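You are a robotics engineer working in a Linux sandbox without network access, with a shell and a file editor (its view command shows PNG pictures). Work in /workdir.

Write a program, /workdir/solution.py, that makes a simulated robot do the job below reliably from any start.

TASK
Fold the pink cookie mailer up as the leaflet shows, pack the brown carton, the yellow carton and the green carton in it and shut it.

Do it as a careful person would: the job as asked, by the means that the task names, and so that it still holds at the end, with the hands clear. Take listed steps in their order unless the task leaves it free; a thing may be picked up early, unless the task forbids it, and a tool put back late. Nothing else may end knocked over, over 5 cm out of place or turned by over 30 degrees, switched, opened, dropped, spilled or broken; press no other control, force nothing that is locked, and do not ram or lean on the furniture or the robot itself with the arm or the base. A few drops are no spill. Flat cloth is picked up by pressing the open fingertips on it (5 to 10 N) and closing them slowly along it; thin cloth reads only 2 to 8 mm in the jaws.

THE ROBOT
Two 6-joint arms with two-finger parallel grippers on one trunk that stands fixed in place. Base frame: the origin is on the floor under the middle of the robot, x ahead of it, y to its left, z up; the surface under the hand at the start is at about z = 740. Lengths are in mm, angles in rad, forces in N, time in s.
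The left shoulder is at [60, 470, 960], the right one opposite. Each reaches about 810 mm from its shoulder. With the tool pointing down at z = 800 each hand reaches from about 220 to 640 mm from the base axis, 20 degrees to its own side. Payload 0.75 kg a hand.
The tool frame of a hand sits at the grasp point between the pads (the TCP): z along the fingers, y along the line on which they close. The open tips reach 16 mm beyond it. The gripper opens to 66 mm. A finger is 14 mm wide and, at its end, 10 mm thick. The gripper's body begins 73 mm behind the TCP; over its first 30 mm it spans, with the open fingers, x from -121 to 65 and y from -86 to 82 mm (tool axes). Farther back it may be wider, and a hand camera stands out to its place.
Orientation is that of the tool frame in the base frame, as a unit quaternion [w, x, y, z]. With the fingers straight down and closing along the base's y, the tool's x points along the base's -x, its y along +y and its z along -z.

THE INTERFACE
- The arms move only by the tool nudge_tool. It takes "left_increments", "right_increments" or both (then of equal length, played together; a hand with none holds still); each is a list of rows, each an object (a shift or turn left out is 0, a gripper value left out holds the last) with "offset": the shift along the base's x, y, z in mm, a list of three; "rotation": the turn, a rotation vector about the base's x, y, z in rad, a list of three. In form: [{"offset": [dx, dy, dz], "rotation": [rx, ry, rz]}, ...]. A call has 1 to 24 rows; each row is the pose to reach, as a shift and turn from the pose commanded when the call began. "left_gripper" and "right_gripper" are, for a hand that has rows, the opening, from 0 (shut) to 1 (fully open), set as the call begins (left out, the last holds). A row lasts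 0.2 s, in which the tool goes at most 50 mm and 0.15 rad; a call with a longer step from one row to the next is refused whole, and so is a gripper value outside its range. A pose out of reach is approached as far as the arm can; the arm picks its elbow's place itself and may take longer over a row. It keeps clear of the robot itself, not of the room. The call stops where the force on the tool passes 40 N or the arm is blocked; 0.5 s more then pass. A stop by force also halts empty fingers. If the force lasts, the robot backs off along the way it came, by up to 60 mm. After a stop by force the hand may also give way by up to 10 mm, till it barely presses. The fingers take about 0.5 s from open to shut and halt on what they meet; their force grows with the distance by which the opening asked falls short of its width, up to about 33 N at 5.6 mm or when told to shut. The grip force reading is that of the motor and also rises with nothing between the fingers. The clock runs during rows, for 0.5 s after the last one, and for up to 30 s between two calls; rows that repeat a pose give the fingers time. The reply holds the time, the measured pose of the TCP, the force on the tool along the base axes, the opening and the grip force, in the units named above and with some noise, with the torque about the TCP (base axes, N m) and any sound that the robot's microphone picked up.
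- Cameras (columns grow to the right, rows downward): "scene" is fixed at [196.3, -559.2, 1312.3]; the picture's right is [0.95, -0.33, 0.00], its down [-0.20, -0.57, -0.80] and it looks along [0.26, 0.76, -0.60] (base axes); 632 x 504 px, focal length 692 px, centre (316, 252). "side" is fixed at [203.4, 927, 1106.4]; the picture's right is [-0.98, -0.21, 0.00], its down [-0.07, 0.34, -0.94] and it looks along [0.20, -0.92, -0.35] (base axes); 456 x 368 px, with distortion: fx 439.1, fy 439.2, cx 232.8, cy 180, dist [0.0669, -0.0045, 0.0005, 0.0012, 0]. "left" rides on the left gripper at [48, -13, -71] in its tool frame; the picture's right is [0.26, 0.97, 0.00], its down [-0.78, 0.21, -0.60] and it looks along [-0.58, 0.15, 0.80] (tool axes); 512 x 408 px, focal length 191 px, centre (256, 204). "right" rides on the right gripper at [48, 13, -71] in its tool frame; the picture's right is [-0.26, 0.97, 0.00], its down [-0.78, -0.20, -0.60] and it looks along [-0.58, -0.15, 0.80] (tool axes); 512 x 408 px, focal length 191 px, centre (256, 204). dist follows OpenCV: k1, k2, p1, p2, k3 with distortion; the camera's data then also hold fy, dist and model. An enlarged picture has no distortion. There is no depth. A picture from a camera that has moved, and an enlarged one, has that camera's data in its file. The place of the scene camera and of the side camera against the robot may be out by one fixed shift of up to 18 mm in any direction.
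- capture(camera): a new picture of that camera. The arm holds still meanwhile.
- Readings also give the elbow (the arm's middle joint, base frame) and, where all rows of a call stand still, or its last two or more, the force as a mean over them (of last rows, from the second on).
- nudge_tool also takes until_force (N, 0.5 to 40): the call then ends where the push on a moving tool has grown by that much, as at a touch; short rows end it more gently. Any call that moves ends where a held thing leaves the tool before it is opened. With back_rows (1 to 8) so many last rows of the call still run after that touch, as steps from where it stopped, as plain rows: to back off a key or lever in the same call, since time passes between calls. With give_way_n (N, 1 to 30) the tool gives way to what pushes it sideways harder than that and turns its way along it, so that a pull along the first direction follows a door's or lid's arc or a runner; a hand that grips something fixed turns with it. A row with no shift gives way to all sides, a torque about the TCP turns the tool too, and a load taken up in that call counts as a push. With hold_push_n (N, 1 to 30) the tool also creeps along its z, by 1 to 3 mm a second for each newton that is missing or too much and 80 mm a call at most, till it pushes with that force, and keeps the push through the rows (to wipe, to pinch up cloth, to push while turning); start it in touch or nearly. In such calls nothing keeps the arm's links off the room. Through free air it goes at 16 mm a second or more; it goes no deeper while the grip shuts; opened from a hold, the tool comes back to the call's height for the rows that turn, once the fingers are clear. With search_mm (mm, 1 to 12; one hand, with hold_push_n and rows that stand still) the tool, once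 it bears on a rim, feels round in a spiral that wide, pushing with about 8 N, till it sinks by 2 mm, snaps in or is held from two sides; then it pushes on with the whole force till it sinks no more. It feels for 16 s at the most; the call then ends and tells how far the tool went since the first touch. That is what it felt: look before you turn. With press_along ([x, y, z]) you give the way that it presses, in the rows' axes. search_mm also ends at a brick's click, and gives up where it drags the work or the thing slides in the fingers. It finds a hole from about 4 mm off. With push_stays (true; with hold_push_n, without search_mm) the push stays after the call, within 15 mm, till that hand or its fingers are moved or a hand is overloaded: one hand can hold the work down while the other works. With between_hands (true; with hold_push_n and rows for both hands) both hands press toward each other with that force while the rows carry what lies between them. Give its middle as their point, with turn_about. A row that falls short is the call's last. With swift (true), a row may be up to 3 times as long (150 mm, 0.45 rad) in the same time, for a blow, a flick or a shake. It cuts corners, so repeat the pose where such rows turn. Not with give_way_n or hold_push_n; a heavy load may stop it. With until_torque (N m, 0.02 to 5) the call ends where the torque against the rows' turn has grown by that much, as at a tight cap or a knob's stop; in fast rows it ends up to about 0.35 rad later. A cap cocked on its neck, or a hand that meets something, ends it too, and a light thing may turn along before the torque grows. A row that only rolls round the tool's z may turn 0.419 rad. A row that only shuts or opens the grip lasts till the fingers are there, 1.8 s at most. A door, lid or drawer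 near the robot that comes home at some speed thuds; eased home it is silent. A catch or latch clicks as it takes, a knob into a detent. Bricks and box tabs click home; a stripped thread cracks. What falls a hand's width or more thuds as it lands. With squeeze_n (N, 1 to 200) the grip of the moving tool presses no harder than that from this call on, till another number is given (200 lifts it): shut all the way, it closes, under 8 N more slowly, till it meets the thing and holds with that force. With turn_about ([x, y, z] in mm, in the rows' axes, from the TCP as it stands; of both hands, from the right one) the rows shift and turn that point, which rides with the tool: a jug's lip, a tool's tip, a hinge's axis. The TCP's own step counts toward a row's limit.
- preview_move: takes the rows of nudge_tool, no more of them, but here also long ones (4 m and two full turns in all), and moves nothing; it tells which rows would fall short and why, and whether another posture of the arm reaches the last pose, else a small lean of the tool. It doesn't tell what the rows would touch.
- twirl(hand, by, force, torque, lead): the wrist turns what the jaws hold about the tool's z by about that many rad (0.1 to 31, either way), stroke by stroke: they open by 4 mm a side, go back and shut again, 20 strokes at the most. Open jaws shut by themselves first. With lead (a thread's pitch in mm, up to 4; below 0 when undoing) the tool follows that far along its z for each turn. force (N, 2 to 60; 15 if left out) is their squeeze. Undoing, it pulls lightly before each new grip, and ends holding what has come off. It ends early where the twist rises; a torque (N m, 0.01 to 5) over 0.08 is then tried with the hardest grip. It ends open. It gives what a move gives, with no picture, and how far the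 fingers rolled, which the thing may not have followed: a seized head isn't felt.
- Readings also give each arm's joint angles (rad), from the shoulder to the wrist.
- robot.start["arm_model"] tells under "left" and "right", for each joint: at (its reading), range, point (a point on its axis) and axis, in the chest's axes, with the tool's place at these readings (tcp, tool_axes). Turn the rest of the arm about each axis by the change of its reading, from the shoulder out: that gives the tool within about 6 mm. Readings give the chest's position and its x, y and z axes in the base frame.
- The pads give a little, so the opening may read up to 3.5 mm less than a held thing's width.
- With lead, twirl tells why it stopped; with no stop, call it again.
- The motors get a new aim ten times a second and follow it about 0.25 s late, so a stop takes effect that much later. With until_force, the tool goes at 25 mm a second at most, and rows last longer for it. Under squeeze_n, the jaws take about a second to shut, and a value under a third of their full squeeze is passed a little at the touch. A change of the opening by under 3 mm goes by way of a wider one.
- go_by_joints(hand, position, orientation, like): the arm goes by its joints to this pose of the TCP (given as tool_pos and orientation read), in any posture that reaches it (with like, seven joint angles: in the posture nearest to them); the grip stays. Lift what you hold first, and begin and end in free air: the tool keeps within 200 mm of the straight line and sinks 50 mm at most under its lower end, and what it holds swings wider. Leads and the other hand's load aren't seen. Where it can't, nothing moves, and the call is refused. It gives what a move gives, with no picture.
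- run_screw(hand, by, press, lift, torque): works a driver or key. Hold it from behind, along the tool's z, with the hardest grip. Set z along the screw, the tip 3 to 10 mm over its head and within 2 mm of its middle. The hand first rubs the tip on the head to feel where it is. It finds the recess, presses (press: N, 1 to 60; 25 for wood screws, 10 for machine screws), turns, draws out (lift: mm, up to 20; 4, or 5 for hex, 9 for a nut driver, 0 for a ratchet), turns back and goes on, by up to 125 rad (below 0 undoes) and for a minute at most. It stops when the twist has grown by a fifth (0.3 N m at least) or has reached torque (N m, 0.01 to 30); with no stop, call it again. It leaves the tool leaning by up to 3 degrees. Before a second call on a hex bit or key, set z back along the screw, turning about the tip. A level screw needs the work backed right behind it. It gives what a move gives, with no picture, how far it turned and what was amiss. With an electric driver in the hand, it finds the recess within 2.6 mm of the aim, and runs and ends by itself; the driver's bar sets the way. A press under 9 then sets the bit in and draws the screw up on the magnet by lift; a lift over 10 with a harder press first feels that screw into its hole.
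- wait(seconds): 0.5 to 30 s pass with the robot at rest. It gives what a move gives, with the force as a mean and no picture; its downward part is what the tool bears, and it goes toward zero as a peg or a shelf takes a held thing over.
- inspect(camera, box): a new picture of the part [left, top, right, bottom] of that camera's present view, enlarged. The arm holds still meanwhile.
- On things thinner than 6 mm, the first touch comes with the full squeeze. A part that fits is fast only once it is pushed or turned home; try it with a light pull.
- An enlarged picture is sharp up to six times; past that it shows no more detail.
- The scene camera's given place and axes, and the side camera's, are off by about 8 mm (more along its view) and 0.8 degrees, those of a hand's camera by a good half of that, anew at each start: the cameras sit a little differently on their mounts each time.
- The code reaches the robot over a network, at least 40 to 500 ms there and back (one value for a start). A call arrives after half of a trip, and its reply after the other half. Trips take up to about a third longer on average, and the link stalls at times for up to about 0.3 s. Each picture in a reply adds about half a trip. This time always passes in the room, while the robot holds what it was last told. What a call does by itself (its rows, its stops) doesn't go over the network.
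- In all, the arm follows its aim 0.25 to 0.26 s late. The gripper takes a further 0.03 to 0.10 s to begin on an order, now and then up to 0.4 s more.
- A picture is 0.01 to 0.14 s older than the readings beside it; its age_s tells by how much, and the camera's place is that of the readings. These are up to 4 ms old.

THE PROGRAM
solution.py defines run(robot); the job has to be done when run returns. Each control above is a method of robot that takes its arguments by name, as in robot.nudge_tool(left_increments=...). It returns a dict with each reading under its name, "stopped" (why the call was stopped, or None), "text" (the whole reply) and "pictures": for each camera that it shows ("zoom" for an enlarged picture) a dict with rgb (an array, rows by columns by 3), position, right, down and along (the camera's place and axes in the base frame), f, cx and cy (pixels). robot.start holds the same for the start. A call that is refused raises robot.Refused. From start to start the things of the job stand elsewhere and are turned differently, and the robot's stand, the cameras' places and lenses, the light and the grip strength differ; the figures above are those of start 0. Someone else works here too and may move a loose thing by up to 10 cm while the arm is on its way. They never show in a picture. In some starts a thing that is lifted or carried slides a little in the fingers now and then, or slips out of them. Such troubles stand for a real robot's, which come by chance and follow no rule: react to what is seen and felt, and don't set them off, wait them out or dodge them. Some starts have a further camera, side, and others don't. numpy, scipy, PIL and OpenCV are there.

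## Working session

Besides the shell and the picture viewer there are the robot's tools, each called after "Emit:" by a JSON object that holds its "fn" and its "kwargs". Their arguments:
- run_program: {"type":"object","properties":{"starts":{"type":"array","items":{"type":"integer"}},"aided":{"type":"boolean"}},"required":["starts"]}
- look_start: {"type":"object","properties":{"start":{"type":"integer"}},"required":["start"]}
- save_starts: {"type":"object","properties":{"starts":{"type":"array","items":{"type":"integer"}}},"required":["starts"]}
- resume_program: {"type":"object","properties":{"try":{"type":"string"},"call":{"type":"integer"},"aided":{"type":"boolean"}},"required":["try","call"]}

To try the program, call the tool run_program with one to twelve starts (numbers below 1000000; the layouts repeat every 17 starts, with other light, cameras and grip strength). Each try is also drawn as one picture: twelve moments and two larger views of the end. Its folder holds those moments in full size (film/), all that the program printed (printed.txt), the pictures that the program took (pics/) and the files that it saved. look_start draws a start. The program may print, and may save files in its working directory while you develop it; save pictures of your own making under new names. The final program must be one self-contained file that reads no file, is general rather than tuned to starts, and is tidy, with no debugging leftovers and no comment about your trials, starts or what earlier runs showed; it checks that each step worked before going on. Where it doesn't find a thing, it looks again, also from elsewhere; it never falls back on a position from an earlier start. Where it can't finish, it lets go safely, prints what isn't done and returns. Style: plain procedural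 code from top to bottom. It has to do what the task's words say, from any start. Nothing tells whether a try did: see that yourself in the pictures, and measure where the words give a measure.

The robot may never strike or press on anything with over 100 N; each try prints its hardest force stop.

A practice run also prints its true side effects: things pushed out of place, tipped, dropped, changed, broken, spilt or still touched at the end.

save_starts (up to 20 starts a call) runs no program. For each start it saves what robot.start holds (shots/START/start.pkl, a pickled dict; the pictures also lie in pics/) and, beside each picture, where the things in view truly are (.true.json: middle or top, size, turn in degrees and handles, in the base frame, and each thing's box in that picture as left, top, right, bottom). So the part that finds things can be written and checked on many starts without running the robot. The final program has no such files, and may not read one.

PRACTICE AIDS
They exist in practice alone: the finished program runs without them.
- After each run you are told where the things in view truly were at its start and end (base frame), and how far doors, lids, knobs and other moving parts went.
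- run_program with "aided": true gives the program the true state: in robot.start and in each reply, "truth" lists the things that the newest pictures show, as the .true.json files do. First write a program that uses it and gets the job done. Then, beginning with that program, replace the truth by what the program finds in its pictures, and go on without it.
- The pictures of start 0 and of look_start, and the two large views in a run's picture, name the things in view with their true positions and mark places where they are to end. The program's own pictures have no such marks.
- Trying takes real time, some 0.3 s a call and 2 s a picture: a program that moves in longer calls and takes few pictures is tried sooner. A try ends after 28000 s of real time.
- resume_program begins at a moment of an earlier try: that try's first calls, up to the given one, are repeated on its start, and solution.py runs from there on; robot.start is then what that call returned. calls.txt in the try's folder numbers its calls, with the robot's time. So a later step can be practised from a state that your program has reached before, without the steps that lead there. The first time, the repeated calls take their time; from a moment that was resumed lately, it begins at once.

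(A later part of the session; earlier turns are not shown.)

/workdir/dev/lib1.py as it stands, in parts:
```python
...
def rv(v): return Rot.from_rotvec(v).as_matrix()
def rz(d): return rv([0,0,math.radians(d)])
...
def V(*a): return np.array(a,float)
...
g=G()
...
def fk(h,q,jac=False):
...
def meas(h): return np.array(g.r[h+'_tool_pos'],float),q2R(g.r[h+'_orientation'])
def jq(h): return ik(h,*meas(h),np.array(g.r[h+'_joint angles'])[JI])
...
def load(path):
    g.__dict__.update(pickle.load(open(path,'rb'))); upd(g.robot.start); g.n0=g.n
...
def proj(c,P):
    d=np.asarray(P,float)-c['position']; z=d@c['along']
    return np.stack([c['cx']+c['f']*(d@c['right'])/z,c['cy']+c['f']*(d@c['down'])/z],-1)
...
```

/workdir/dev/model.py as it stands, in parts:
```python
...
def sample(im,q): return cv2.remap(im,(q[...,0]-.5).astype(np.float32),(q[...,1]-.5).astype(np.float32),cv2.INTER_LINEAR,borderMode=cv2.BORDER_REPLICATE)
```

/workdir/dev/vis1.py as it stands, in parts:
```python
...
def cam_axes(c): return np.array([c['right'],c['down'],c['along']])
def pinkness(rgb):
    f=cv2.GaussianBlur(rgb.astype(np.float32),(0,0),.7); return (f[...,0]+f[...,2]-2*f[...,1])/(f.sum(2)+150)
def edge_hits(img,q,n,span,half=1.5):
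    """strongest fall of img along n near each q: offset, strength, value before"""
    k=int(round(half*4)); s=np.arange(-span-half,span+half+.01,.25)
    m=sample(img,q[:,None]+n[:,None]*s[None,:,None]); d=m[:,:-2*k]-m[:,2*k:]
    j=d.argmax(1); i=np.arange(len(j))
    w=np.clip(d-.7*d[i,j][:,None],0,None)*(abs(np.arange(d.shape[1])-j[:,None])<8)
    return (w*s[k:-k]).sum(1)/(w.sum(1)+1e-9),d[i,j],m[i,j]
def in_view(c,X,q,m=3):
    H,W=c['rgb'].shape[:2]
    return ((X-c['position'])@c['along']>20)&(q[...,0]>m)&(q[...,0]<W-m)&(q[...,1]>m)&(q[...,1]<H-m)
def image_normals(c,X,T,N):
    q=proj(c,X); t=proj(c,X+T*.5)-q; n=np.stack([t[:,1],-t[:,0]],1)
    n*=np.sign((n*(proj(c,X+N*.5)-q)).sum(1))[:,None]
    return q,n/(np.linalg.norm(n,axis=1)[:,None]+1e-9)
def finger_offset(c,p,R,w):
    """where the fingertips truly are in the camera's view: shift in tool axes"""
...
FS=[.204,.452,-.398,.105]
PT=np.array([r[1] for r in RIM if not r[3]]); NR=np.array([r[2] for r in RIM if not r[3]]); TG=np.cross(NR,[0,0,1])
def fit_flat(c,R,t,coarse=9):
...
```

```bash
cd /workdir && ls && ls dev runs && cat dev/lib1.py && cat dev/e.py
```

```text
__pycache__
dev
pics
runs
shots
solution.py
start0
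v
dev:
an.py
an2.py
an3.py
an4.py
an5.py
cal.pkl
e.py
fit0.py
geo.py
lib0.py
lib1.py
mk.sh
model.py
outl.py
sh.sh
sheet.py
top.py
util.py
vis1.py

runs:
002_start0
003_start12
004_start12
004_start5
005_start12
006_start12
007_start12
008_start12
009_start12
010_start12
011_start12
012_start12
012_start14
012_start5
import numpy as np, math, json, pickle, os, time
from scipy.spatial.transform import Rotation as Rot
np.set_printoptions(precision=1, suppress=True, linewidth=200)
DOWN=np.diag([-1.,1.,-1.]); H2=('left','right')
def rv(v): return Rot.from_rotvec(v).as_matrix()
def rz(d): return rv([0,0,math.radians(d)])
def ry(d): return rv([0,math.radians(d),0])
def rx(d): return rv([math.radians(d),0,0])
def q2R(q): return Rot.from_quat([q[1],q[2],q[3],q[0]]).as_matrix()
def lg(R): return Rot.from_matrix(R).as_rotvec()
def V(*a): return np.array(a,float)
class G: pass
g=G()
JI=[0,1,3,4,5,6]
FR=V(3,11,7.5,3.5,4,2.5)*1e-3
def fk(h,q,jac=False):
    m=g.am[h]
    R=np.eye(3); t=V(0,0,960); ax=[];pt=[]
    for j,a in zip(JI,q):
        w=np.array(m['axis'][j]); w=w/np.linalg.norm(w); o=np.array(m['point'][j])
        ax.append(R@w); pt.append(R@o+t)
        Q=rv(w*(a-m['at'][j])); t=t+R@(o-Q@o); R=R@Q
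    U,_,W=np.linalg.svd(np.array(m['tool_axes']).T)
    p=R@np.array(m['tcp'])+t; T=R@U@W
    if jac: return p,T,np.array([np.r_[np.cross(w,p-o),w] for w,o in zip(ax,pt)]).T
    return p,T
def ik(h,p,R,q):
    q=np.array(q,float)
    for _ in range(40):
        a,T,J=fk(h,q,True); e=np.r_[p-a,200*lg(R@T.T)]; J[3:]*=200
        if np.linalg.norm(e)<.02: break
        d=np.linalg.solve(J.T@J+np.eye(6)*10,J.T@e); q+=d*min(1,.4/np.abs(d).max())
    return q
def meas(h): return np.array(g.r[h+'_tool_pos'],float),q2R(g.r[h+'_orientation'])
def jq(h): return ik(h,*meas(h),np.array(g.r[h+'_joint angles'])[JI])
def force(h): return np.array(g.r[h+'_contact_force'])
def init(robot):
    g.robot=robot; g.T={}; g.n=0
    if 'arm_model' in robot.start and robot.start['t']==0:
        upd(robot.start); g.am=robot.start['arm_model']; g.cams={k:{a:b for a,b in v.items() if a!='rgb'}|{'shape':v['rgb'].shape} for k,v in robot.start['pictures'].items()}
        g.cmd={h:meas(h) for h in H2}; g.aim=dict(g.cmd); g.q={h:jq(h) for h in H2}
        g.b={h:np.zeros(6) for h in H2}; g.s={h:np.zeros(6) for h in H2}; g.w={h:66. for h in H2}
        return False
    return True
def save(tag):
    d={k:v for k,v in g.__dict__.items() if k not in('robot','r')}
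    pickle.dump(d,open('state_%s.pkl'%tag,'wb')); print('SAVED',tag,'call',g.n,'t',g.r['t'])
def load(path):
    g.__dict__.update(pickle.load(open(path,'rb'))); upd(g.robot.start); g.n0=g.n
def call(name,**kw):
    r=getattr(g.robot,name)(**kw); g.n+=1; return upd(r)
def upd(r):
    if 'left_tool_pos' in r: g.r=r
    for x in r.get('truth') or []: g.T[x['name'].replace('pink cookie mailer ','')]=x|{'n':g.n}
    return r
def tip(h,side=0):
    p,R=meas(h); return p+R@V(0,side*g.r[h+'_grip_width']/2,15)
def tob(P): return g.B[1].T@(P-g.B[0])
def show(h,tag='',side=0):
    p,R=meas(h); cp,cR=g.aim[h]
    print(g.n,tag,h,'t',g.r['t'],'tip',tob(tip(h,side)),'err',g.B[1].T@(p-cp),'rot',np.degrees(lg(R@cR.T)),'F',g.B[1].T@force(h),'w',g.r[h+'_grip_width'],(g.r['stopped'] or '')[:90])
def short(k): return ''.join(w[0] for w in k.split()) if k!='lid' else k
def angles(tag=''):
    m=g.T['pink cookie mailer']
    print(g.n,tag,'ANG',' '.join('%s=%.0f%s'%(short(k),v['now'],'' if v['n']>=g.n-1 else '?') for k,v in sorted(g.T.items()) if 'now' in v and abs(v['now'])>.5),m['centre'],m['yaw'],m['tilt'])
def frame():
    m=g.T['pink cookie mailer']; g.B=(V(*m['centre'][:2],740),rz(m['yaw']+90))
def rows(ps,grip=None,free=True,**kw):
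    """ps: hand -> list of aimed poses (as read)."""
    n=max(len(v) for v in ps.values()); C={}
    for h,v in ps.items():
        C[h]=[]; prev=g.cmd[h]; q=g.q[h]; s=g.s[h]
        for p,R in v+[v[-1]]*(n-len(v)):
            q2=ik(h,p,R,q); s=np.clip(s+(q2-q)/.002,-1,1); q=q2
            C[h].append(fk(h,q+g.b[h]+FR*s))
        g.q[h]=q; g.s[h]=s; g.aim[h]=v[-1]
    for i in range(0,n,24):
        a={}
        for h,v in C.items():
            v=v[i:i+24]; p0,R0=g.cmd[h]
            a[h+'_increments']=[{'offset':(p-p0).tolist(),'rotation':lg(R@R0.T).tolist()} for p,R in v]
            if grip and h in grip: a[h+'_gripper']=grip[h]/66; g.w[h]=grip[h]
            g.cmd[h]=v[-1]
        r=call('nudge_tool',**a,**kw)
        if r['stopped']:
            print('STOP',r['stopped'])
            if 'until_force' not in kw and not getattr(g,'tolerate',0): raise SystemError(r['stopped'])
            for h in ps: g.cmd[h]=g.aim[h]=meas(h); g.q[h]=jq(h); g.s[h]=np.zeros(6)
            return r
    for h in ps:
        if free is True or (free and h in free):
            q=jq(h); e=g.q[h]-q; g.b[h]=np.clip(g.b[h]+.8*np.clip(e,-.02,.02),-.035,.035); g.q[h]=q
    return r
def line(a,b,step=30,turn=.12):
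    w=lg(b[1]@a[1].T); n=max(1,math.ceil(np.linalg.norm(b[0]-a[0])/step),math.ceil(np.linalg.norm(w)/turn))
    return [(a[0]+(b[0]-a[0])*k/n,rv(w*k/n)@a[1]) for k in range(1,n+1)]
def path(h,wps,step=30):
    out=[];a=g.aim[h]
    for b in wps: out+=line(a,b,step); a=b
    return out
def P(h,t,R,side=0,w=None):
    """TCP pose that puts a fingertip at t (box frame), R in the box frame"""
    R=g.B[1]@R; w=g.w[h] if w is None else w
    return g.B[0]+g.B[1]@V(*t)-R@V(0,side*w/2,15),R
def go(h,wps,step=30,grip=None,**kw):
    if isinstance(wps,tuple): wps=[wps]
    return rows({h:path(h,wps,step)},None if grip is None else {h:grip},**kw)
def go2(l,r,step=30,grip=None,**kw):
    return rows({'left':path('left',l,step),'right':path('right',r,step)},grip,**kw)
def settle(h,tol=1.,n=3):
    for _ in range(n):
        if np.linalg.norm(meas(h)[0]-g.aim[h][0])<tol: break
        rows({h:[g.aim[h]]})
def proj(c,P):
    d=np.asarray(P,float)-c['position']; z=d@c['along']
    return np.stack([c['cx']+c['f']*(d@c['right'])/z,c['cy']+c['f']*(d@c['down'])/z],-1)
def zoom(cam,t,mm=100):
    X=g.B[0]+g.B[1]@V(*t)
    c=g.cams[cam]; q=proj(c,X); s=mm*c['f']/((X-c['position'])@c['along'])
    H,W=c['shape'][:2]
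    b=[max(0,q[0]-s),max(0,q[1]-s*.8),min(W,q[0]+s),min(H,q[1]+s*.8)]
    return call('inspect',camera=cam,box=[int(x) for x in b])
def look(tag='',t=(0,0,30),mm=230,cam='scene'):
    zoom(cam,t,mm); angles(tag)
def touch(h,depth=25,press=4,inc=3):
    """lower in steps till the reading stops following"""
    p,R=g.aim[h]
    for k in range(int(depth/inc)):
        p=p-V(0,0,inc); go(h,(p,R),free=False)
        if meas(h)[0][2]-p[2]>press: return True
    return False
def cap(cam): return call('capture',camera=cam)
def run(robot):
    try: main(robot)
    except SystemError as e:
        print('ABORT',e); [show(h) for h in H2]; look('abort')
def extra(r): return ' | '.join(l for l in r['text'].split('\n') if not l.startswith(('t:','left_','right_','chest','left joints','right joints','stops so')))
def resync(h):
    q=jq(h); g.q[h]=q; g.aim[h]=meas(h); g.cmd[h]=fk(h,q+g.b[h]+FR*g.s[h])
def push(h,offs,n,along=(0,0,-1),**kw):
    r=call('nudge_tool',**{h+'_increments':[{'offset':(g.B[1]@V(*o)).tolist()} for o in offs]},hold_push_n=n,press_along=(g.B[1]@V(*along)).tolist(),**kw)
    print('   ',extra(r)); resync(h); return r
def preview(ps):
    a={}
    for h,v in ps.items():
        p0,R0=g.cmd[h]; a[h+'_increments']=[{'offset':(p-p0).tolist(),'rotation':lg(R@R0.T).tolist()} for p,R in v]
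    r=g.robot.preview_move(**a); g.n+=1; return r
def shot(h,tag,log,box=None):
    r=cap(h) if box is None else call('inspect',camera=h,box=box)
    c=list(r['pictures'].values())[0]
    log.append(dict(tag=tag,h=h,pic=c,r={k:v for k,v in g.r.items() if k not in('pictures','truth')},B=g.B,s=g.s[h].copy()))
CAM={'left':(V(48,-13,-71),V(-.58,.15,.8)),'right':(V(48,13,-71),V(-.58,-.15,.8))}
def main(robot):
    init(robot); frame(); log=[]; rng=np.random.default_rng(int(g.B[0][0]))
    for h,s in (('left',1),('right',-1)):
        o='right' if h=='left' else 'left'
        go(o,(V(330,-s*400+(60 if s<0 else 0),1010),DOWN)); go(h,(V(330,s*100+30,960),DOWN))
        for k in range(36):
            while True:
                R=rx(-s*rng.uniform(-25,55))@ry(rng.uniform(-45,25))@rz(rng.uniform(-100,100))@DOWN
                p=g.B[0]+V(rng.uniform(-80,100),s*rng.uniform(-80,220),rng.uniform(100,160))
                q=ik(h,p,R,g.q[h]); pp,RR=fk(h,q); rg=np.array(g.am[h]['range'])[JI]
                if np.linalg.norm(pp-p)>.1 or (q<rg[:,0]+.15).any() or (q>rg[:,1]-.15).any() or q[2]<.4 or q[4]<.3: continue
                if np.linalg.norm(lg(R@g.aim[h][1].T))>1.0: continue
                pts=[p+R@V(x,y,z) for x,y,z in [(-125,0,-110),(-125,0,-150),(65,0,-70),(0,90,-73),(0,-90,-73),(0,0,-220),(0,33,15),(0,-33,15)]]
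                if any(a[2]<800 or (a[0]<230 and a[2]<890) or a[0]>590 for a in pts): continue
                c=p+R@CAM[h][0]; d=R@V(-.3,s*.08,.95); hit=tob(c+d*(740-c[2])/d[2])
                if not(-80<hit[0]<200 and abs(hit[1])<170): continue
                break
            go(h,(p,R),step=40); shot(h,('cal',k),log)
        shot(h,('fing',66),log,[170,120,345,260])
        go(h,(V(330,s*100+30,960),DOWN))
    pickle.dump((g.am,log),open('log.pkl','wb'))
```

```bash
cd /workdir && cat dev/model.py && cat dev/vis1.py && cat dev/an5.py && cat dev/util.py dev/mk.sh dev/sh.sh
```

```text
import cv2
T_CARD=2.7
def mirror(pts): return pts+[(u,-v) for u,v in pts[::-1]]
def build_panels():
    """name -> (parent, point on the crease, crease axis, outline) in the flat blank's frame"""
    ear=[(54.3,90),(54.3,133.3),(58.2,137.2),(90.9,137.2),(105.3,111.7),(106.8,90)]
    P={'base':(None,None,None,mirror([(-51.4,93.2),(51.4,93.2)])),
       'front':('base',(-51.4,0),(0,1),mirror([(-51.4,90),(-108.8,90),(-108.8,10.5),(-101,7.5),(-98,0)])),
       'back':('base',(51.4,0),(0,-1),mirror([(51.4,90),(109.4,90)])),
       'lid':('back',(109.4,0),(0,-1),mirror([(109.4,82.6),(201.3,82.6),(201.4,84),(208.8,84)])),
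       'tuck':('lid',(208.8,0),(0,-1),mirror([(208.8,78.4),(237,78.4),(244.8,77.2),(253.8,71.2),(257.7,65.2),(259.6,56.8)]))}
    for n,s in (('L',1),('R',-1)):
        f=lambda pts,k=1:[(k*u,s*v) for u,v in pts]
        P['fear'+n]=('front',(0,s*90),(s,0),f(ear,-1))
        P['bear'+n]=('back',(0,s*90),(s,0),f(ear))
        P['wing'+n]=('lid',(0,s*82.2),(s,0),f([(111.6,82.6),(113.7,93.7),(119.7,104.2),(130.2,114.7),(141.6,123.7),(153.3,131.2),(183.9,131.2),(201.3,84),(201.3,82.6)]))
        P['outer'+n]=('base',(0,s*93.2),(s,0),f([(-51.4,93.2),(-52.5,99.7),(-52.5,151.6),(52.5,151.6),(52.5,99.7),(51.4,93.2)]))
        P['top'+n]=('outer'+n,(0,s*151.4),(s,0),f([(-48.3,151.6),(-48,158.3),(48,158.3),(48.3,151.6)]))
        P['inner'+n]=('top'+n,(0,s*158.3),(s,0),f([(-48,158.3),(-45,213.3),(-9,213.3),(-7.5,216.3),(7.5,216.3),(9,213.3),(45,213.3),(48,158.3)]))
    return P
PANELS=build_panels()
def panel_frames(ang):
    F={'base':(np.eye(3),np.zeros(3))}
    for n,(par,pt,ax,_) in PANELS.items():
        if par:
            R0,t0=F[par]; o=V(*pt,T_CARD/2); Q=rv(V(*ax,0)*math.radians(ang.get(n,0)))
            F[n]=(R0@Q,t0+R0@(o-Q@o))
    return F
def rim_points(step=5):
    """points on the cut edges of the flat blank: (panel, point, outward normal)"""
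    out=[]; polys={n:np.array(p[3],np.float32) for n,p in PANELS.items()}
    for n,poly in polys.items():
        for a,b in zip(poly,np.roll(poly,-1,0)):
            L=np.linalg.norm(b-a)
            if L<5: continue
            nr=V(b[1]-a[1],a[0]-b[0])/L
            if cv2.pointPolygonTest(poly,tuple(map(float,(a+b)/2+nr*.3)),False)>0: nr=-nr
            k=max(1,int(L/step))
            for i in range(k):
                p=a+(b-a)*(i+.5)/k
                if all(cv2.pointPolygonTest(o,tuple(map(float,p+nr*1.)),False)<0 for o in polys.values()):
                    slit=any(cv2.pointPolygonTest(o,tuple(map(float,p+nr*5.)),False)>0 for o in polys.values())
                    out.append((n,V(*p,T_CARD),V(*nr,0),slit))
    return out
RIM=rim_points()
def magenta(rgb):
    f=rgb.astype(np.float32); return f[...,0]+f[...,2]-2*f[...,1]
def sample(im,q): return cv2.remap(im,(q[...,0]-.5).astype(np.float32),(q[...,1]-.5).astype(np.float32),cv2.INTER_LINEAR,borderMode=cv2.BORDER_REPLICATE)
from scipy.optimize import least_squares
def cam_axes(c): return np.array([c['right'],c['down'],c['along']])
def pinkness(rgb):
    f=cv2.GaussianBlur(rgb.astype(np.float32),(0,0),.7); return (f[...,0]+f[...,2]-2*f[...,1])/(f.sum(2)+150)
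def edge_hits(img,q,n,span,half=1.5):
    """strongest fall of img along n near each q: offset, strength, value before"""
    k=int(round(half*4)); s=np.arange(-span-half,span+half+.01,.25)
    m=sample(img,q[:,None]+n[:,None]*s[None,:,None]); d=m[:,:-2*k]-m[:,2*k:]
    j=d.argmax(1); i=np.arange(len(j))
    w=np.clip(d-.7*d[i,j][:,None],0,None)*(abs(np.arange(d.shape[1])-j[:,None])<8)
    return (w*s[k:-k]).sum(1)/(w.sum(1)+1e-9),d[i,j],m[i,j]
def in_view(c,X,q,m=3):
    H,W=c['rgb'].shape[:2]
    return ((X-c['position'])@c['along']>20)&(q[...,0]>m)&(q[...,0]<W-m)&(q[...,1]>m)&(q[...,1]<H-m)
def image_normals(c,X,T,N):
    q=proj(c,X); t=proj(c,X+T*.5)-q; n=np.stack([t[:,1],-t[:,0]],1)
    n*=np.sign((n*(proj(c,X+N*.5)-q)).sum(1))[:,None]
    return q,n/(np.linalg.norm(n,axis=1)[:,None]+1e-9)
def finger_offset(c,p,R,w):
    """where the fingertips truly are in the camera's view: shift in tool axes"""
    Y=-cv2.GaussianBlur(c['rgb'].astype(np.float32).mean(2),(0,0),.7); X=[];T=[];N=[]
    for s in (1,-1):
        a=V(4.9,s*(w/2+1.2),15); b=V(4.9,s*w/2,15); d=V(-4.9,s*w/2,15)
        for P0,P1 in ((a+V(*FS[:2],-1)*[1,s,1]*11,a),(b,d),(d,d+V(*FS[2:],-1)*[1,s,1]*16)):
            t=(P1-P0)/np.linalg.norm(P1-P0)
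            for k in np.linspace(.08,.92,10): X.append(P0+(P1-P0)*k); T.append(t); N.append(X[-1]-V(0,s*(w/2+3.5),6))
    X,T,N=(np.array(v)@R.T for v in (X,T,N)); X+=p; z=c['f']/190
    def score(o):
        q,n=image_normals(c,X+R@o,T,N); return np.minimum(sample(Y,(q-2.2*z*n)[None])-sample(Y,(q+2.2*z*n)[None]),40).mean()
    side=R.T@np.array([c['right'],c['down'],c['along']]).T
    o=max((side@V(a,b,d) for a in np.arange(-10,10.1,1.25) for b in np.arange(-10,10.1,1.25) for d in (-6,0,6)),key=score)
    for span in (3,1.5,1):
        q,n=image_normals(c,X+R@o,T,N); off,st,_=edge_hits(Y,q,n,span*z); ok=(st>12)&in_view(c,X,q); tgt=q+n*off[:,None]
        r=least_squares(lambda x:((proj(c,X+R@x)-tgt)*n).sum(1)[ok]/z,o,loss='cauchy',f_scale=.3); o=r.x
    return o,(abs(r.fun)<.5).sum()/len(X),np.median(abs(r.fun))
FS=[.204,.452,-.398,.105]
PT=np.array([r[1] for r in RIM if not r[3]]); NR=np.array([r[2] for r in RIM if not r[3]]); TG=np.cross(NR,[0,0,1])
def fit_flat(c,R,t,coarse=9):
    M=pinkness(c['rgb']); Y=c['rgb'].astype(np.float32).mean(2); C=c['position']
    dark=Y<.45*np.median(Y[M>.06]) if (M>.06).any() else Y<60
    dark=cv2.dilate(cv2.morphologyEx(dark.astype(np.uint8),cv2.MORPH_OPEN,np.ones((9,9))),np.ones((5,5))).astype(np.float32)
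    starts=[(R,t)]
    if coarse:
        S=cv2.GaussianBlur(np.where(dark>0,0,np.where((M>.035),1.,-1.)).astype(np.float32),(0,0),2)
        Xi=(PT-NR*6)[::2]@R.T+t; Xo=(PT+NR*8)[::2]@R.T+t; ks=np.arange(-coarse,coarse+.1,1.5); A=cam_axes(c); piv=C+60*c['along']
        W=np.radians([(a,b,d) for a in ks for b in ks for d in ks[::2]])@A; Q=Rot.from_rotvec(W).as_matrix()
        def val(X):
            X=np.einsum('kij,nj->kni',Q,X-C)+C; q=proj(c,X); return sample(S,q)*in_view(c,X,q)
        a,b=val(Xi),val(Xo); sc=(np.minimum(a,-b)).sum(1); starts=[]
        for k in np.argsort(-sc)[:3]: starts.append((Q[k]@R,Q[k]@(t-C)+C))
    best=None
    for R,t in starts:
        for sp in (10,7,5,3,2,1.5):
            X=PT@R.T+t; q,n=image_normals(c,X,TG@R.T,NR@R.T); off,st,before=edge_hits(M,q,n,sp); tgt=q+n*off[:,None]
            ok=in_view(c,X,q)&(st>.025)&(before>.04)&(sample(dark,tgt[None])[0]<.5)
            if ok.sum()<20: break
            cen=X[ok].mean(0); Xk=X[ok]-cen
            r=least_squares(lambda x:np.r_[((proj(c,Xk@rv(x[3:]/200).T+cen+x[:3])-tgt[ok])*n[ok]).sum(1),x*.02],np.zeros(6),loss='cauchy',f_scale=max(.4,sp/5))
            Qk=rv(r.x[3:]/200); R=Qk@R; t=Qk@(t-cen)+cen+r.x[:3]
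        else:
            good=(abs(r.fun[:-6])<.6).sum()
            if best is None or good>best[2]:
                J=r.jac[:-6]; best=(R,t,good,ok.sum(),J,cen)
    return best
exec(open('lib1.py').read()); exec(open('model.py').read()); exec(open('vis1.py').read())
out=pickle.load(open('cal.pkl','rb'))
def chain(h,q):
    m=g.am[h]; R=np.eye(3); t=V(0,0,960); ax=[];pt=[]
    for j,a in zip(JI,q):
        w=np.array(m['axis'][j]); w=w/np.linalg.norm(w); o=np.array(m['point'][j])
        ax.append(R@w); pt.append(R@o+t); Q=rv(w*(a-m['at'][j])); t=t+R@(o-Q@o); R=R@Q
    U,_,W=np.linalg.svd(np.array(m['tool_axes']).T)
    return R@np.array(m['tcp'])+t,R@U@W,np.array(ax),np.array(pt)
def grav(h,q):
    p,R,ax,pt=chain(h,q)
    ms=[(1,.8,(pt[1]+pt[2])/2),(2,.35,(pt[2]+pt[3])/2),(3,.4,(pt[3]+pt[4])/2),(4,.12,pt[5]),(5,.55,p+R@V(-12,0,-115))]
    return np.array([sum(ax[j]@np.cross(c-pt[j],V(0,0,-9.81e-3*m)) for k,m,c in ms if k>=j) for j in range(6)])
if __name__=='__main__':
  for s,(am,D,fo) in out.items():
    g.am=am
    for h in H2:
        d=[e for e in D if e['h']==h]; Mt=[];Mr=[];Y=[];A=[]
        for e in d:
            g.r=e['r']; p,R=meas(h); C,Ax=e['cam']; Mt.append(R.T@(C-p)); Mr.append(Ax@R)
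            Rb,t=e['fit'][:2]; B=e['B']; Q=B[1]@Rb.T; Ct=B[0]+Q@(C-t)
            q=jq(h); _,_,ax,pt=chain(h,q); J=np.array([np.r_[np.cross(w,C-o),w*100] for w,o in zip(ax,pt)]).T
            Y.append(np.r_[Ct-C,lg(Q)*100]); tau=grav(h,q)
            mt=np.vstack([R,0*R]); mr=np.vstack([0*R,R*100])
            bz=np.r_[np.cross([0,0,1],C-B[0]),0,0,100][:,None]; bt=np.vstack([np.eye(3),np.zeros((3,3))])
            A.append(dict(off=J,mt=mt*100,mr=mr,g=J*tau,sg=J*np.tanh(tau/.02),dir=J*e['s'],b=np.hstack([bt*100,bz]),sin=J*np.sin(q),cos=J*np.cos(q)))
        Y=np.concatenate(Y); print(s,h,'mount',np.mean(Mt,0),np.std(Mt,0),'raw',Y.reshape(-1,6).std(0),Y.reshape(-1,6).mean(0))
        for keys in (['off','mt','mr','b'],['off','mt','mr','b','g'],['off','mt','mr','b','sg'],['off','mt','mr','b','g','sg'],['off','mt','mr','b','g','sg','dir']):
            X=np.vstack([np.hstack([a[k] for k in keys]) for a in A]); x=np.linalg.solve(X.T@X+np.eye(X.shape[1])*300,X.T@Y); r=(Y-X@x).reshape(-1,6)
            print('   ',keys[4:],r.std(0))
        i=0
        for k in keys: n=A[0][k].shape[1]; print('        ',k,x[i:i+n]*1000); i+=n
import json,glob,numpy as np,cv2,pickle
from PIL import Image
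def loadpic(p):
    p=p[:-4] if p.endswith('.png') else p
    c=json.load(open(p+'.json')); c={k:(np.array(v) if isinstance(v,list) else v) for k,v in c.items()}
    c['rgb']=np.array(Image.open(p+'.png').convert('RGB')); return c
def proj(c,P):
    d=np.asarray(P,float)-c['position']; z=d@c['along']
    x=d@c['right']/z; y=d@c['down']/z
    if 'dist' in c:
        k1,k2,p1,p2,k3=c['dist']; r=x*x+y*y; g=1+k1*r+k2*r*r+k3*r**3
        x,y=x*g+2*p1*x*y+p2*(r+2*x*x),y*g+p1*(r+2*y*y)+2*p2*x*y
    return np.stack([c['cx']+c['f']*x,c['cy']+c.get('fy',c['f'])*y],-1)
def truth(s):
    T={}
    for f in glob.glob(f'/workdir/shots/{s}/pics/*.true.json'):
        for t in json.load(open(f))['things']: T[t['name']]=t
    return T
def rect(c,P):
    q=proj(c,P).astype(np.float32)
    return cv2.remap(c['rgb'],q[...,0]-.5,q[...,1]-.5,cv2.INTER_CUBIC)
#!/bin/bash
# usage: mk.sh file...  -> concatenates into solution.py
cd /workdir/dev; cat "$@" > /workdir/solution.py; python3 -m py_compile /workdir/solution.py
#!/bin/bash
# sheet of the pictures of the newest (or given) run: sh.sh cols width [run] [pattern]
cd /workdir; d=${3:-$(ls -d runs/*/ | tail -1)}; python3 dev/sheet.py v/a.png ${1:-4} ${2:-400} $(ls $d/pics/*${4:-}*.png | grep -v '/000_' | tail -${5:-24})
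```

View /workdir/start0/pics/000_scene.png

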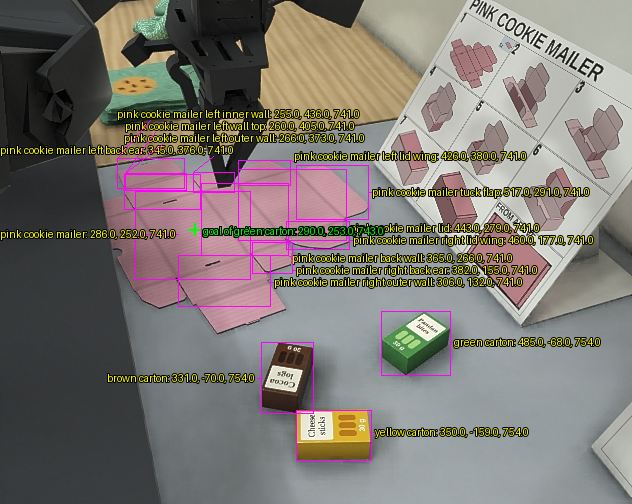

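```bash
cd /workdir/dev && cat an4.py && python3 - <<'E'
import pickle,numpy as np
am,log=pickle.load(open('../runs/012_start12/log.pkl','rb'))
print(len(log),[e['tag'] for e in log][34:39]); e=log[3]; print({k:(v if k!='rgb' else v.shape) for k,v in e['pic'].items()}); print({k:v for k,v in e['r'].items() if k!='text'})
print(am['left']['range'])
E
```

```text
exec(open('lib1.py').read()); exec(open('model.py').read()); exec(open('vis1.py').read())
out={}
for s in (12,5,14):
    am,log=pickle.load(open(f'../runs/012_start{s}/log.pkl','rb')); g.am=am; out[s]=(am,[],{})
    for e in log:
        c=e['pic']; h=e['h']; p=V(*e['r'][h+'_tool_pos']); R=q2R(e['r'][h+'_orientation']); w=e['r'][h+'_grip_width']
        if e['tag'][0]=='fing' or e['tag'][1] in (3,9,20): 
            o=finger_offset(c,p,R,w); print(s,h,e['tag'],o); out[s][2][h]=o[0]
            if e['tag'][0]=='fing': continue
        b=fit_flat(c,e['B'][1],e['B'][0])
        if b: out[s][1].append(dict(h=h,r=e['r'],B=e['B'],fit=b,s=e['s'],cam=(c['position'],cam_axes(c))))
    print(s,[(d['fit'][2],d['fit'][3]) for d in out[s][1]].__repr__().replace('np.int64',''). replace('(','').replace(')','').replace(', ',' '))
pickle.dump(out,open('cal.pkl','wb'))
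74 [('cal', 34), ('cal', 35), ('fing', 66), ('cal', 0), ('cal', 1)]
{'position': array([331.9, 158.3, 939.4]), 'right': array([-0.4986,  0.815 , -0.2952]), 'down': array([0.3667, 0.5069, 0.78  ]), 'along': array([ 0.7854,  0.2807, -0.5516]), 'f': 190.6, 'cx': 256.0, 'cy': 204.0, 'age_s': 0.102, 'rgb': (408, 512, 3)}
{'stopped': None, 't': 15.1, 'left_tool_pos': [398.1, 180.9, 889.9], 'left_orientation': [0.201, -0.164, 0.963, -0.073], 'left_contact_force': [4.0, -4.0, -1.2], 'left_wrist_torque': [0.09, 0.1, 0.05], 'left_grip_width': 65.7, 'left_grasp_force': 0.1, 'left_joint angles': [0.82, 0.229, 0.0, 1.932, -0.412, 0.668, 1.442], 'left_elbow': [146.5, 379.6, 1238.3], 'right_tool_pos': [327.7, -400.3, 1011.4], 'right_orientation': [-0.002, 0.001, 1.0, 0.0], 'right_contact_force': [1.7, 0.7, -0.4], 'right_wrist_torque': [0.0, -0.09, -0.05], 'right_grip_width': 66.0, 'right_grasp_force': 0.0, 'right_joint angles': [0.253, -0.253, 0.0, 2.005, 0.002, 1.393, 0.255], 'right_elbow': [42.2, -471.5, 1262.2], "left joints allow a turn about the tool's z of": [4.538, -1.571], 'chest position': [-0.1, 0.2, 959.8], 'chest axes': [[1.0, 0.0, 0.0], [0.0, 1.0, 0.0], [0.0, 0.0, 1.0]]}
[[-3.05433, 3.05433], [-1.81514, 1.22173], [0.0, 0.0], [0.03491, 3.10669], [-3.05433, 3.05433], [-1.8326, 2.19911], [-3.05433, 3.05433]]
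```

```bash
cd /workdir/dev && cat > cal2.py <<'E'
def mount_of(c,p,R): return R.T@(c['position']-p),cam_axes(c)@R
def hand_cam(h,q,c,k):
    """the hand camera's true place for joint readings q under the corrections k"""
    p,R=fk(h,q+k[:6]); m,A=g.mount[h]; A=A@rv(k[9:12]).T@R.T
    return dict(c,position=p+R@(m+k[6:9]),right=A[0],down=A[1],along=A[2]),p,R
def finger_marks(w):
    X=[];T=[];N=[]
    for s in (1,-1):
        a=V(4.9,s*(w/2+1.2),15); b=V(4.9,s*w/2,15); d=V(-4.9,s*w/2,15)
        for P0,P1 in ((a+V(*FS[:2],-1)*[1,s,1]*11,a),(b,d),(d,d+V(*FS[2:],-1)*[1,s,1]*16)):
            t=(P1-P0)/np.linalg.norm(P1-P0)
            for k in np.linspace(.08,.92,10): X.append(P0+(P1-P0)*k); T.append(t); N.append(X[-1]-V(0,s*(w/2+3.5),6))
    return np.array(X),np.array(T),np.array(N)
def blank_hits(c,R,t,span):
    M=pinkness(c['rgb']); Y=c['rgb'].astype(np.float32).mean(2)
    dark=Y<.45*np.median(Y[M>.06]) if (M>.06).any() else Y<60
    dark=cv2.dilate(cv2.morphologyEx(dark.astype(np.uint8),cv2.MORPH_OPEN,np.ones((9,9))),np.ones((5,5))).astype(np.float32)
    X=PT@R.T+t; q,n=image_normals(c,X,TG@R.T,NR@R.T); off,st,before=edge_hits(M,q,n,span); tgt=q+n*off[:,None]
    ok=in_view(c,X,q)&(st>.025)&(before>.04)&(sample(dark,tgt[None])[0]<.5)
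    return PT[ok],n[ok],tgt[ok]
def finger_hits(c,p,R,w):
    o=finger_offset(c,p,R,w)[0]; X,T,N=finger_marks(w); z=c['f']/190
    Y=-cv2.GaussianBlur(c['rgb'].astype(np.float32).mean(2),(0,0),.7)
    W=(X+o)@R.T+p; q,n=image_normals(c,W,T@R.T,N@R.T); off,st,_=edge_hits(Y,q,n,z); ok=(st>12)&in_view(c,W,q)
    return X[ok],n[ok]/z,(q+n*off[:,None])[ok]
SIG=np.r_[.015,.015,.015,.05,.05,.05,5,5,5,.01,.01,.01]
def bundle(views,x0,B0):
    def res(x):
        out=[x[:12]/SIG*.5,x[12:24]/SIG*.5,x[24:]/V(50,50,2,20)*.5]; Rb=rz(B0[2]+x[27]); tb=V(B0[0],B0[1],740)+x[24:27]
        for v in views:
            k=x[:12] if v['h']=='left' else x[12:24]; c,p,R=hand_cam(v['h'],v['q'],v['c'],k); X,n,tgt=v['hits']
            W=X@R.T+p if v['fing'] else X@Rb.T+tb
            out.append(((proj(c,W)-tgt)*n).sum(1)*(1 if v['fing'] else .5))
        return np.concatenate(out)
    r=least_squares(res,x0,loss='soft_l1',f_scale=.5,x_scale=np.r_[SIG,SIG,10,10,2,1]); return r.x,r.fun
E
cat > an6.py <<'E'
exec(open('lib1.py').read()); exec(open('model.py').read()); exec(open('vis1.py').read()); exec(open('cal2.py').read())
import sys
for s in (12,5,14):
    am,log=pickle.load(open(f'../runs/012_start{s}/log.pkl','rb')); g.am=am; g.mount={}; views=[]
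    for e in log:
        c=e['pic']; h=e['h']; g.r=e['r']; p,R=meas(h); w=e['r'][h+'_grip_width']
        g.mount.setdefault(h,mount_of(c,p,R)); q=jq(h)
        c=hand_cam(h,q,c,np.zeros(12))[0]
        if e['tag'][0]=='fing' or e['tag'][1] in (3,9): views.append(dict(h=h,q=q,c=c,fing=1,hits=finger_hits(c,p,R,w)))
        if e['tag'][0]=='fing': continue
        b=fit_flat(c,e['B'][1],e['B'][0]); views.append(dict(h=h,q=q,c=c,fing=0,hits=blank_hits(c,b[0],b[1],1.5),i=e['tag'][1]))
    B=e['B']; B0=(*B[0][:2],math.degrees(math.atan2(B[1][1,0],B[1][0,0])))
    t=time.time(); x,f=bundle(views,np.zeros(28),B0); print(s,'t',time.time()-t,'res',np.median(abs(f))*2,x[24:])
    for k in (x[:12],x[12:24]): print('  ',k[:6]*1000,k[6:9],k[9:]*1000)
    print('  per view',np.array([np.median(abs(((proj(hand_cam(v['h'],v['q'],v['c'],x[:12] if v['h']=='left' else x[12:24])[0],v['hits'][0]@rz(B0[2]+x[27]).T+V(*B0[:2],740)+x[24:27])-v['hits'][2])*v['hits'][1]).sum(1))) for v in views if not v['fing']])*10)
    def tips(x):
        return np.array([rz(B0[2]+x[27]).T@((lambda a:a[0]+a[1]@V(0,0,15))(fk(v['h'],v['q']+(x[:6] if v['h']=='left' else x[12:18])))-V(*B0[:2],740)-x[24:27]) for v in views])
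    rng=np.random.default_rng(0)
    for n in (3,5,8,12):
        E=[]
        for rep in range(4):
            I=rng.choice(36,n,replace=False); y,_=bundle([v for v in views if v['fing'] or v['i'] in I],x*0,B0); E.append(np.sqrt(((tips(y)-tips(x))**2).mean(0)))
        print('  n',n,np.mean(E,0),np.max(E,0))
E
python3 an6.py
```

```text
12 t 11.37846040725708 res 0.5525573620689953 [ 3.2 -5.4  1.4 -1.3]
   [ -11.7   -3.8    2.    73.4  -37.6 -126.4] [ 3.8 -5.7  1.2] [-0.6  1.6 19. ]
   [-23.3  -9.8  10.3  25.   18.5 114.2] [-1.8  0.6  3.2] [-4.3 18.9 -3.5]
  per view [ 4.4  8.5  7.3  3.5  5.2  3.8  9.5  2.8  6.6  2.7  3.7  3.8  4.3  3.1  5.1  8.2  6.6  3.9  5.3  4.6  7.6  4.   2.   4.5  1.6  3.1  3.8  3.9  7.1  4.9  7.  10.   9.7  4.6  4.4  3.9  6.5  3.9 11.2
  6.4  4.8  2.   4.8  5.7 11.3  7.7  9.1  6.3  5.3 11.   2.8  5.1  7.4  2.7  9.5 12.3  6.8  3.  12.3  6.5  8.4  5.3 10.1  7.2  6.   6.4  7.1  2.9  6.4  3.5  4.   5.2]
  n 3 [1.9 2.7 1.4] [2.2 3.3 2.3]
  n 5 [1.3 0.9 0.6] [1.4 1.3 0.9]
  n 8 [1.  0.8 0.5] [1.2 1.2 0.6]
  n 12 [0.7 0.5 0.5] [0.9 0.7 0.7]
5 t 11.851893901824951 res 0.5434301311490943 [ 2.   0.5  3.9 -0.2]
   [-0.4 -5.6 -1.7 -2.4  5.5 85.7] [ 0.1 -2.7 -5.2] [-5.9 -5.9  6.7]
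   [ -2.6  -3.1   1.1   8.3 -13.8  -0.6] [-0.6  2.2  1.2] [ 4.  13.7  6.6]
  per view [ 8.7  9.7  3.9  7.6  3.8  3.4  3.8  3.1  4.2  5.9  3.8  4.7  6.3  3.3  7.5  4.3  5.5  3.3  5.4  4.4  4.   6.3  2.7  5.5  4.3  6.   3.   2.6  3.6  4.5  6.6  7.   8.   5.7  5.9  6.1  5.2  3.5  9.4
  5.5  3.5  6.7  1.9  4.2  4.7  5.6  5.8 10.2  8.7  7.   2.1  8.1  9.8  2.8  8.4  2.4  3.7  6.5  4.7  2.5  9.4  7.   4.4  6.1  7.   4.2  6.9 12.5  8.1  3.1  3.3  9.8]
  n 3 [1.9 1.7 1.4] [2.4 3.6 2.3]
  n 5 [1.1 0.9 1.1] [1.4 1.6 1.3]
  n 8 [1.4 0.9 0.8] [1.6 1.4 1.1]
  n 12 [1.  0.6 0.6] [1.1 0.8 1.1]
14 t 18.40882444381714 res 0.35149528739765784 [-1.6  1.1  2.3  0.7]
   [ -8.8  -4.4   2.4   8.3  22.5 158.4] [-4.6  1.9 -3.8] [ 6.9  0.5 -0.9]
   [  9.3   4.2  -4.4 -15.3  -4.    1.2] [-1.  -5.1 -9.7] [ 5.  14.4 -3.3]
  per view [3.1 2.9 4.5 4.2 3.2 2.6 3.9 4.5 3.3 2.8 3.4 2.7 2.6 4.6 4.6 5.  3.3 4.2 2.5 4.4 3.2 4.  4.6 2.6 3.5 3.9 3.6 4.9 3.5 5.5 4.6 4.  3.4 3.9 2.5 5.6 3.2 2.6 2.5 3.4 4.2 2.6 2.6 2.3 2.6 4.7 2.6 2.6 3.1
 6.3 3.4 3.6 3.1 3.5 2.9 3.  4.7 4.5 9.5 4.6 4.8 2.8 3.3 2.1 1.9 3.1 2.5 2.9 3.5 2.9 2.6 3.2]
  n 3 [2.2 1.5 1.5] [2.6 1.9 1.6]
  n 5 [1.4 0.9 0.9] [1.8 1.3 1.5]
  n 8 [0.9 0.7 0.4] [1.2 1.1 0.6]
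  n 12 [1.  0.7 0.6] [1.2 0.8 1.1]
```

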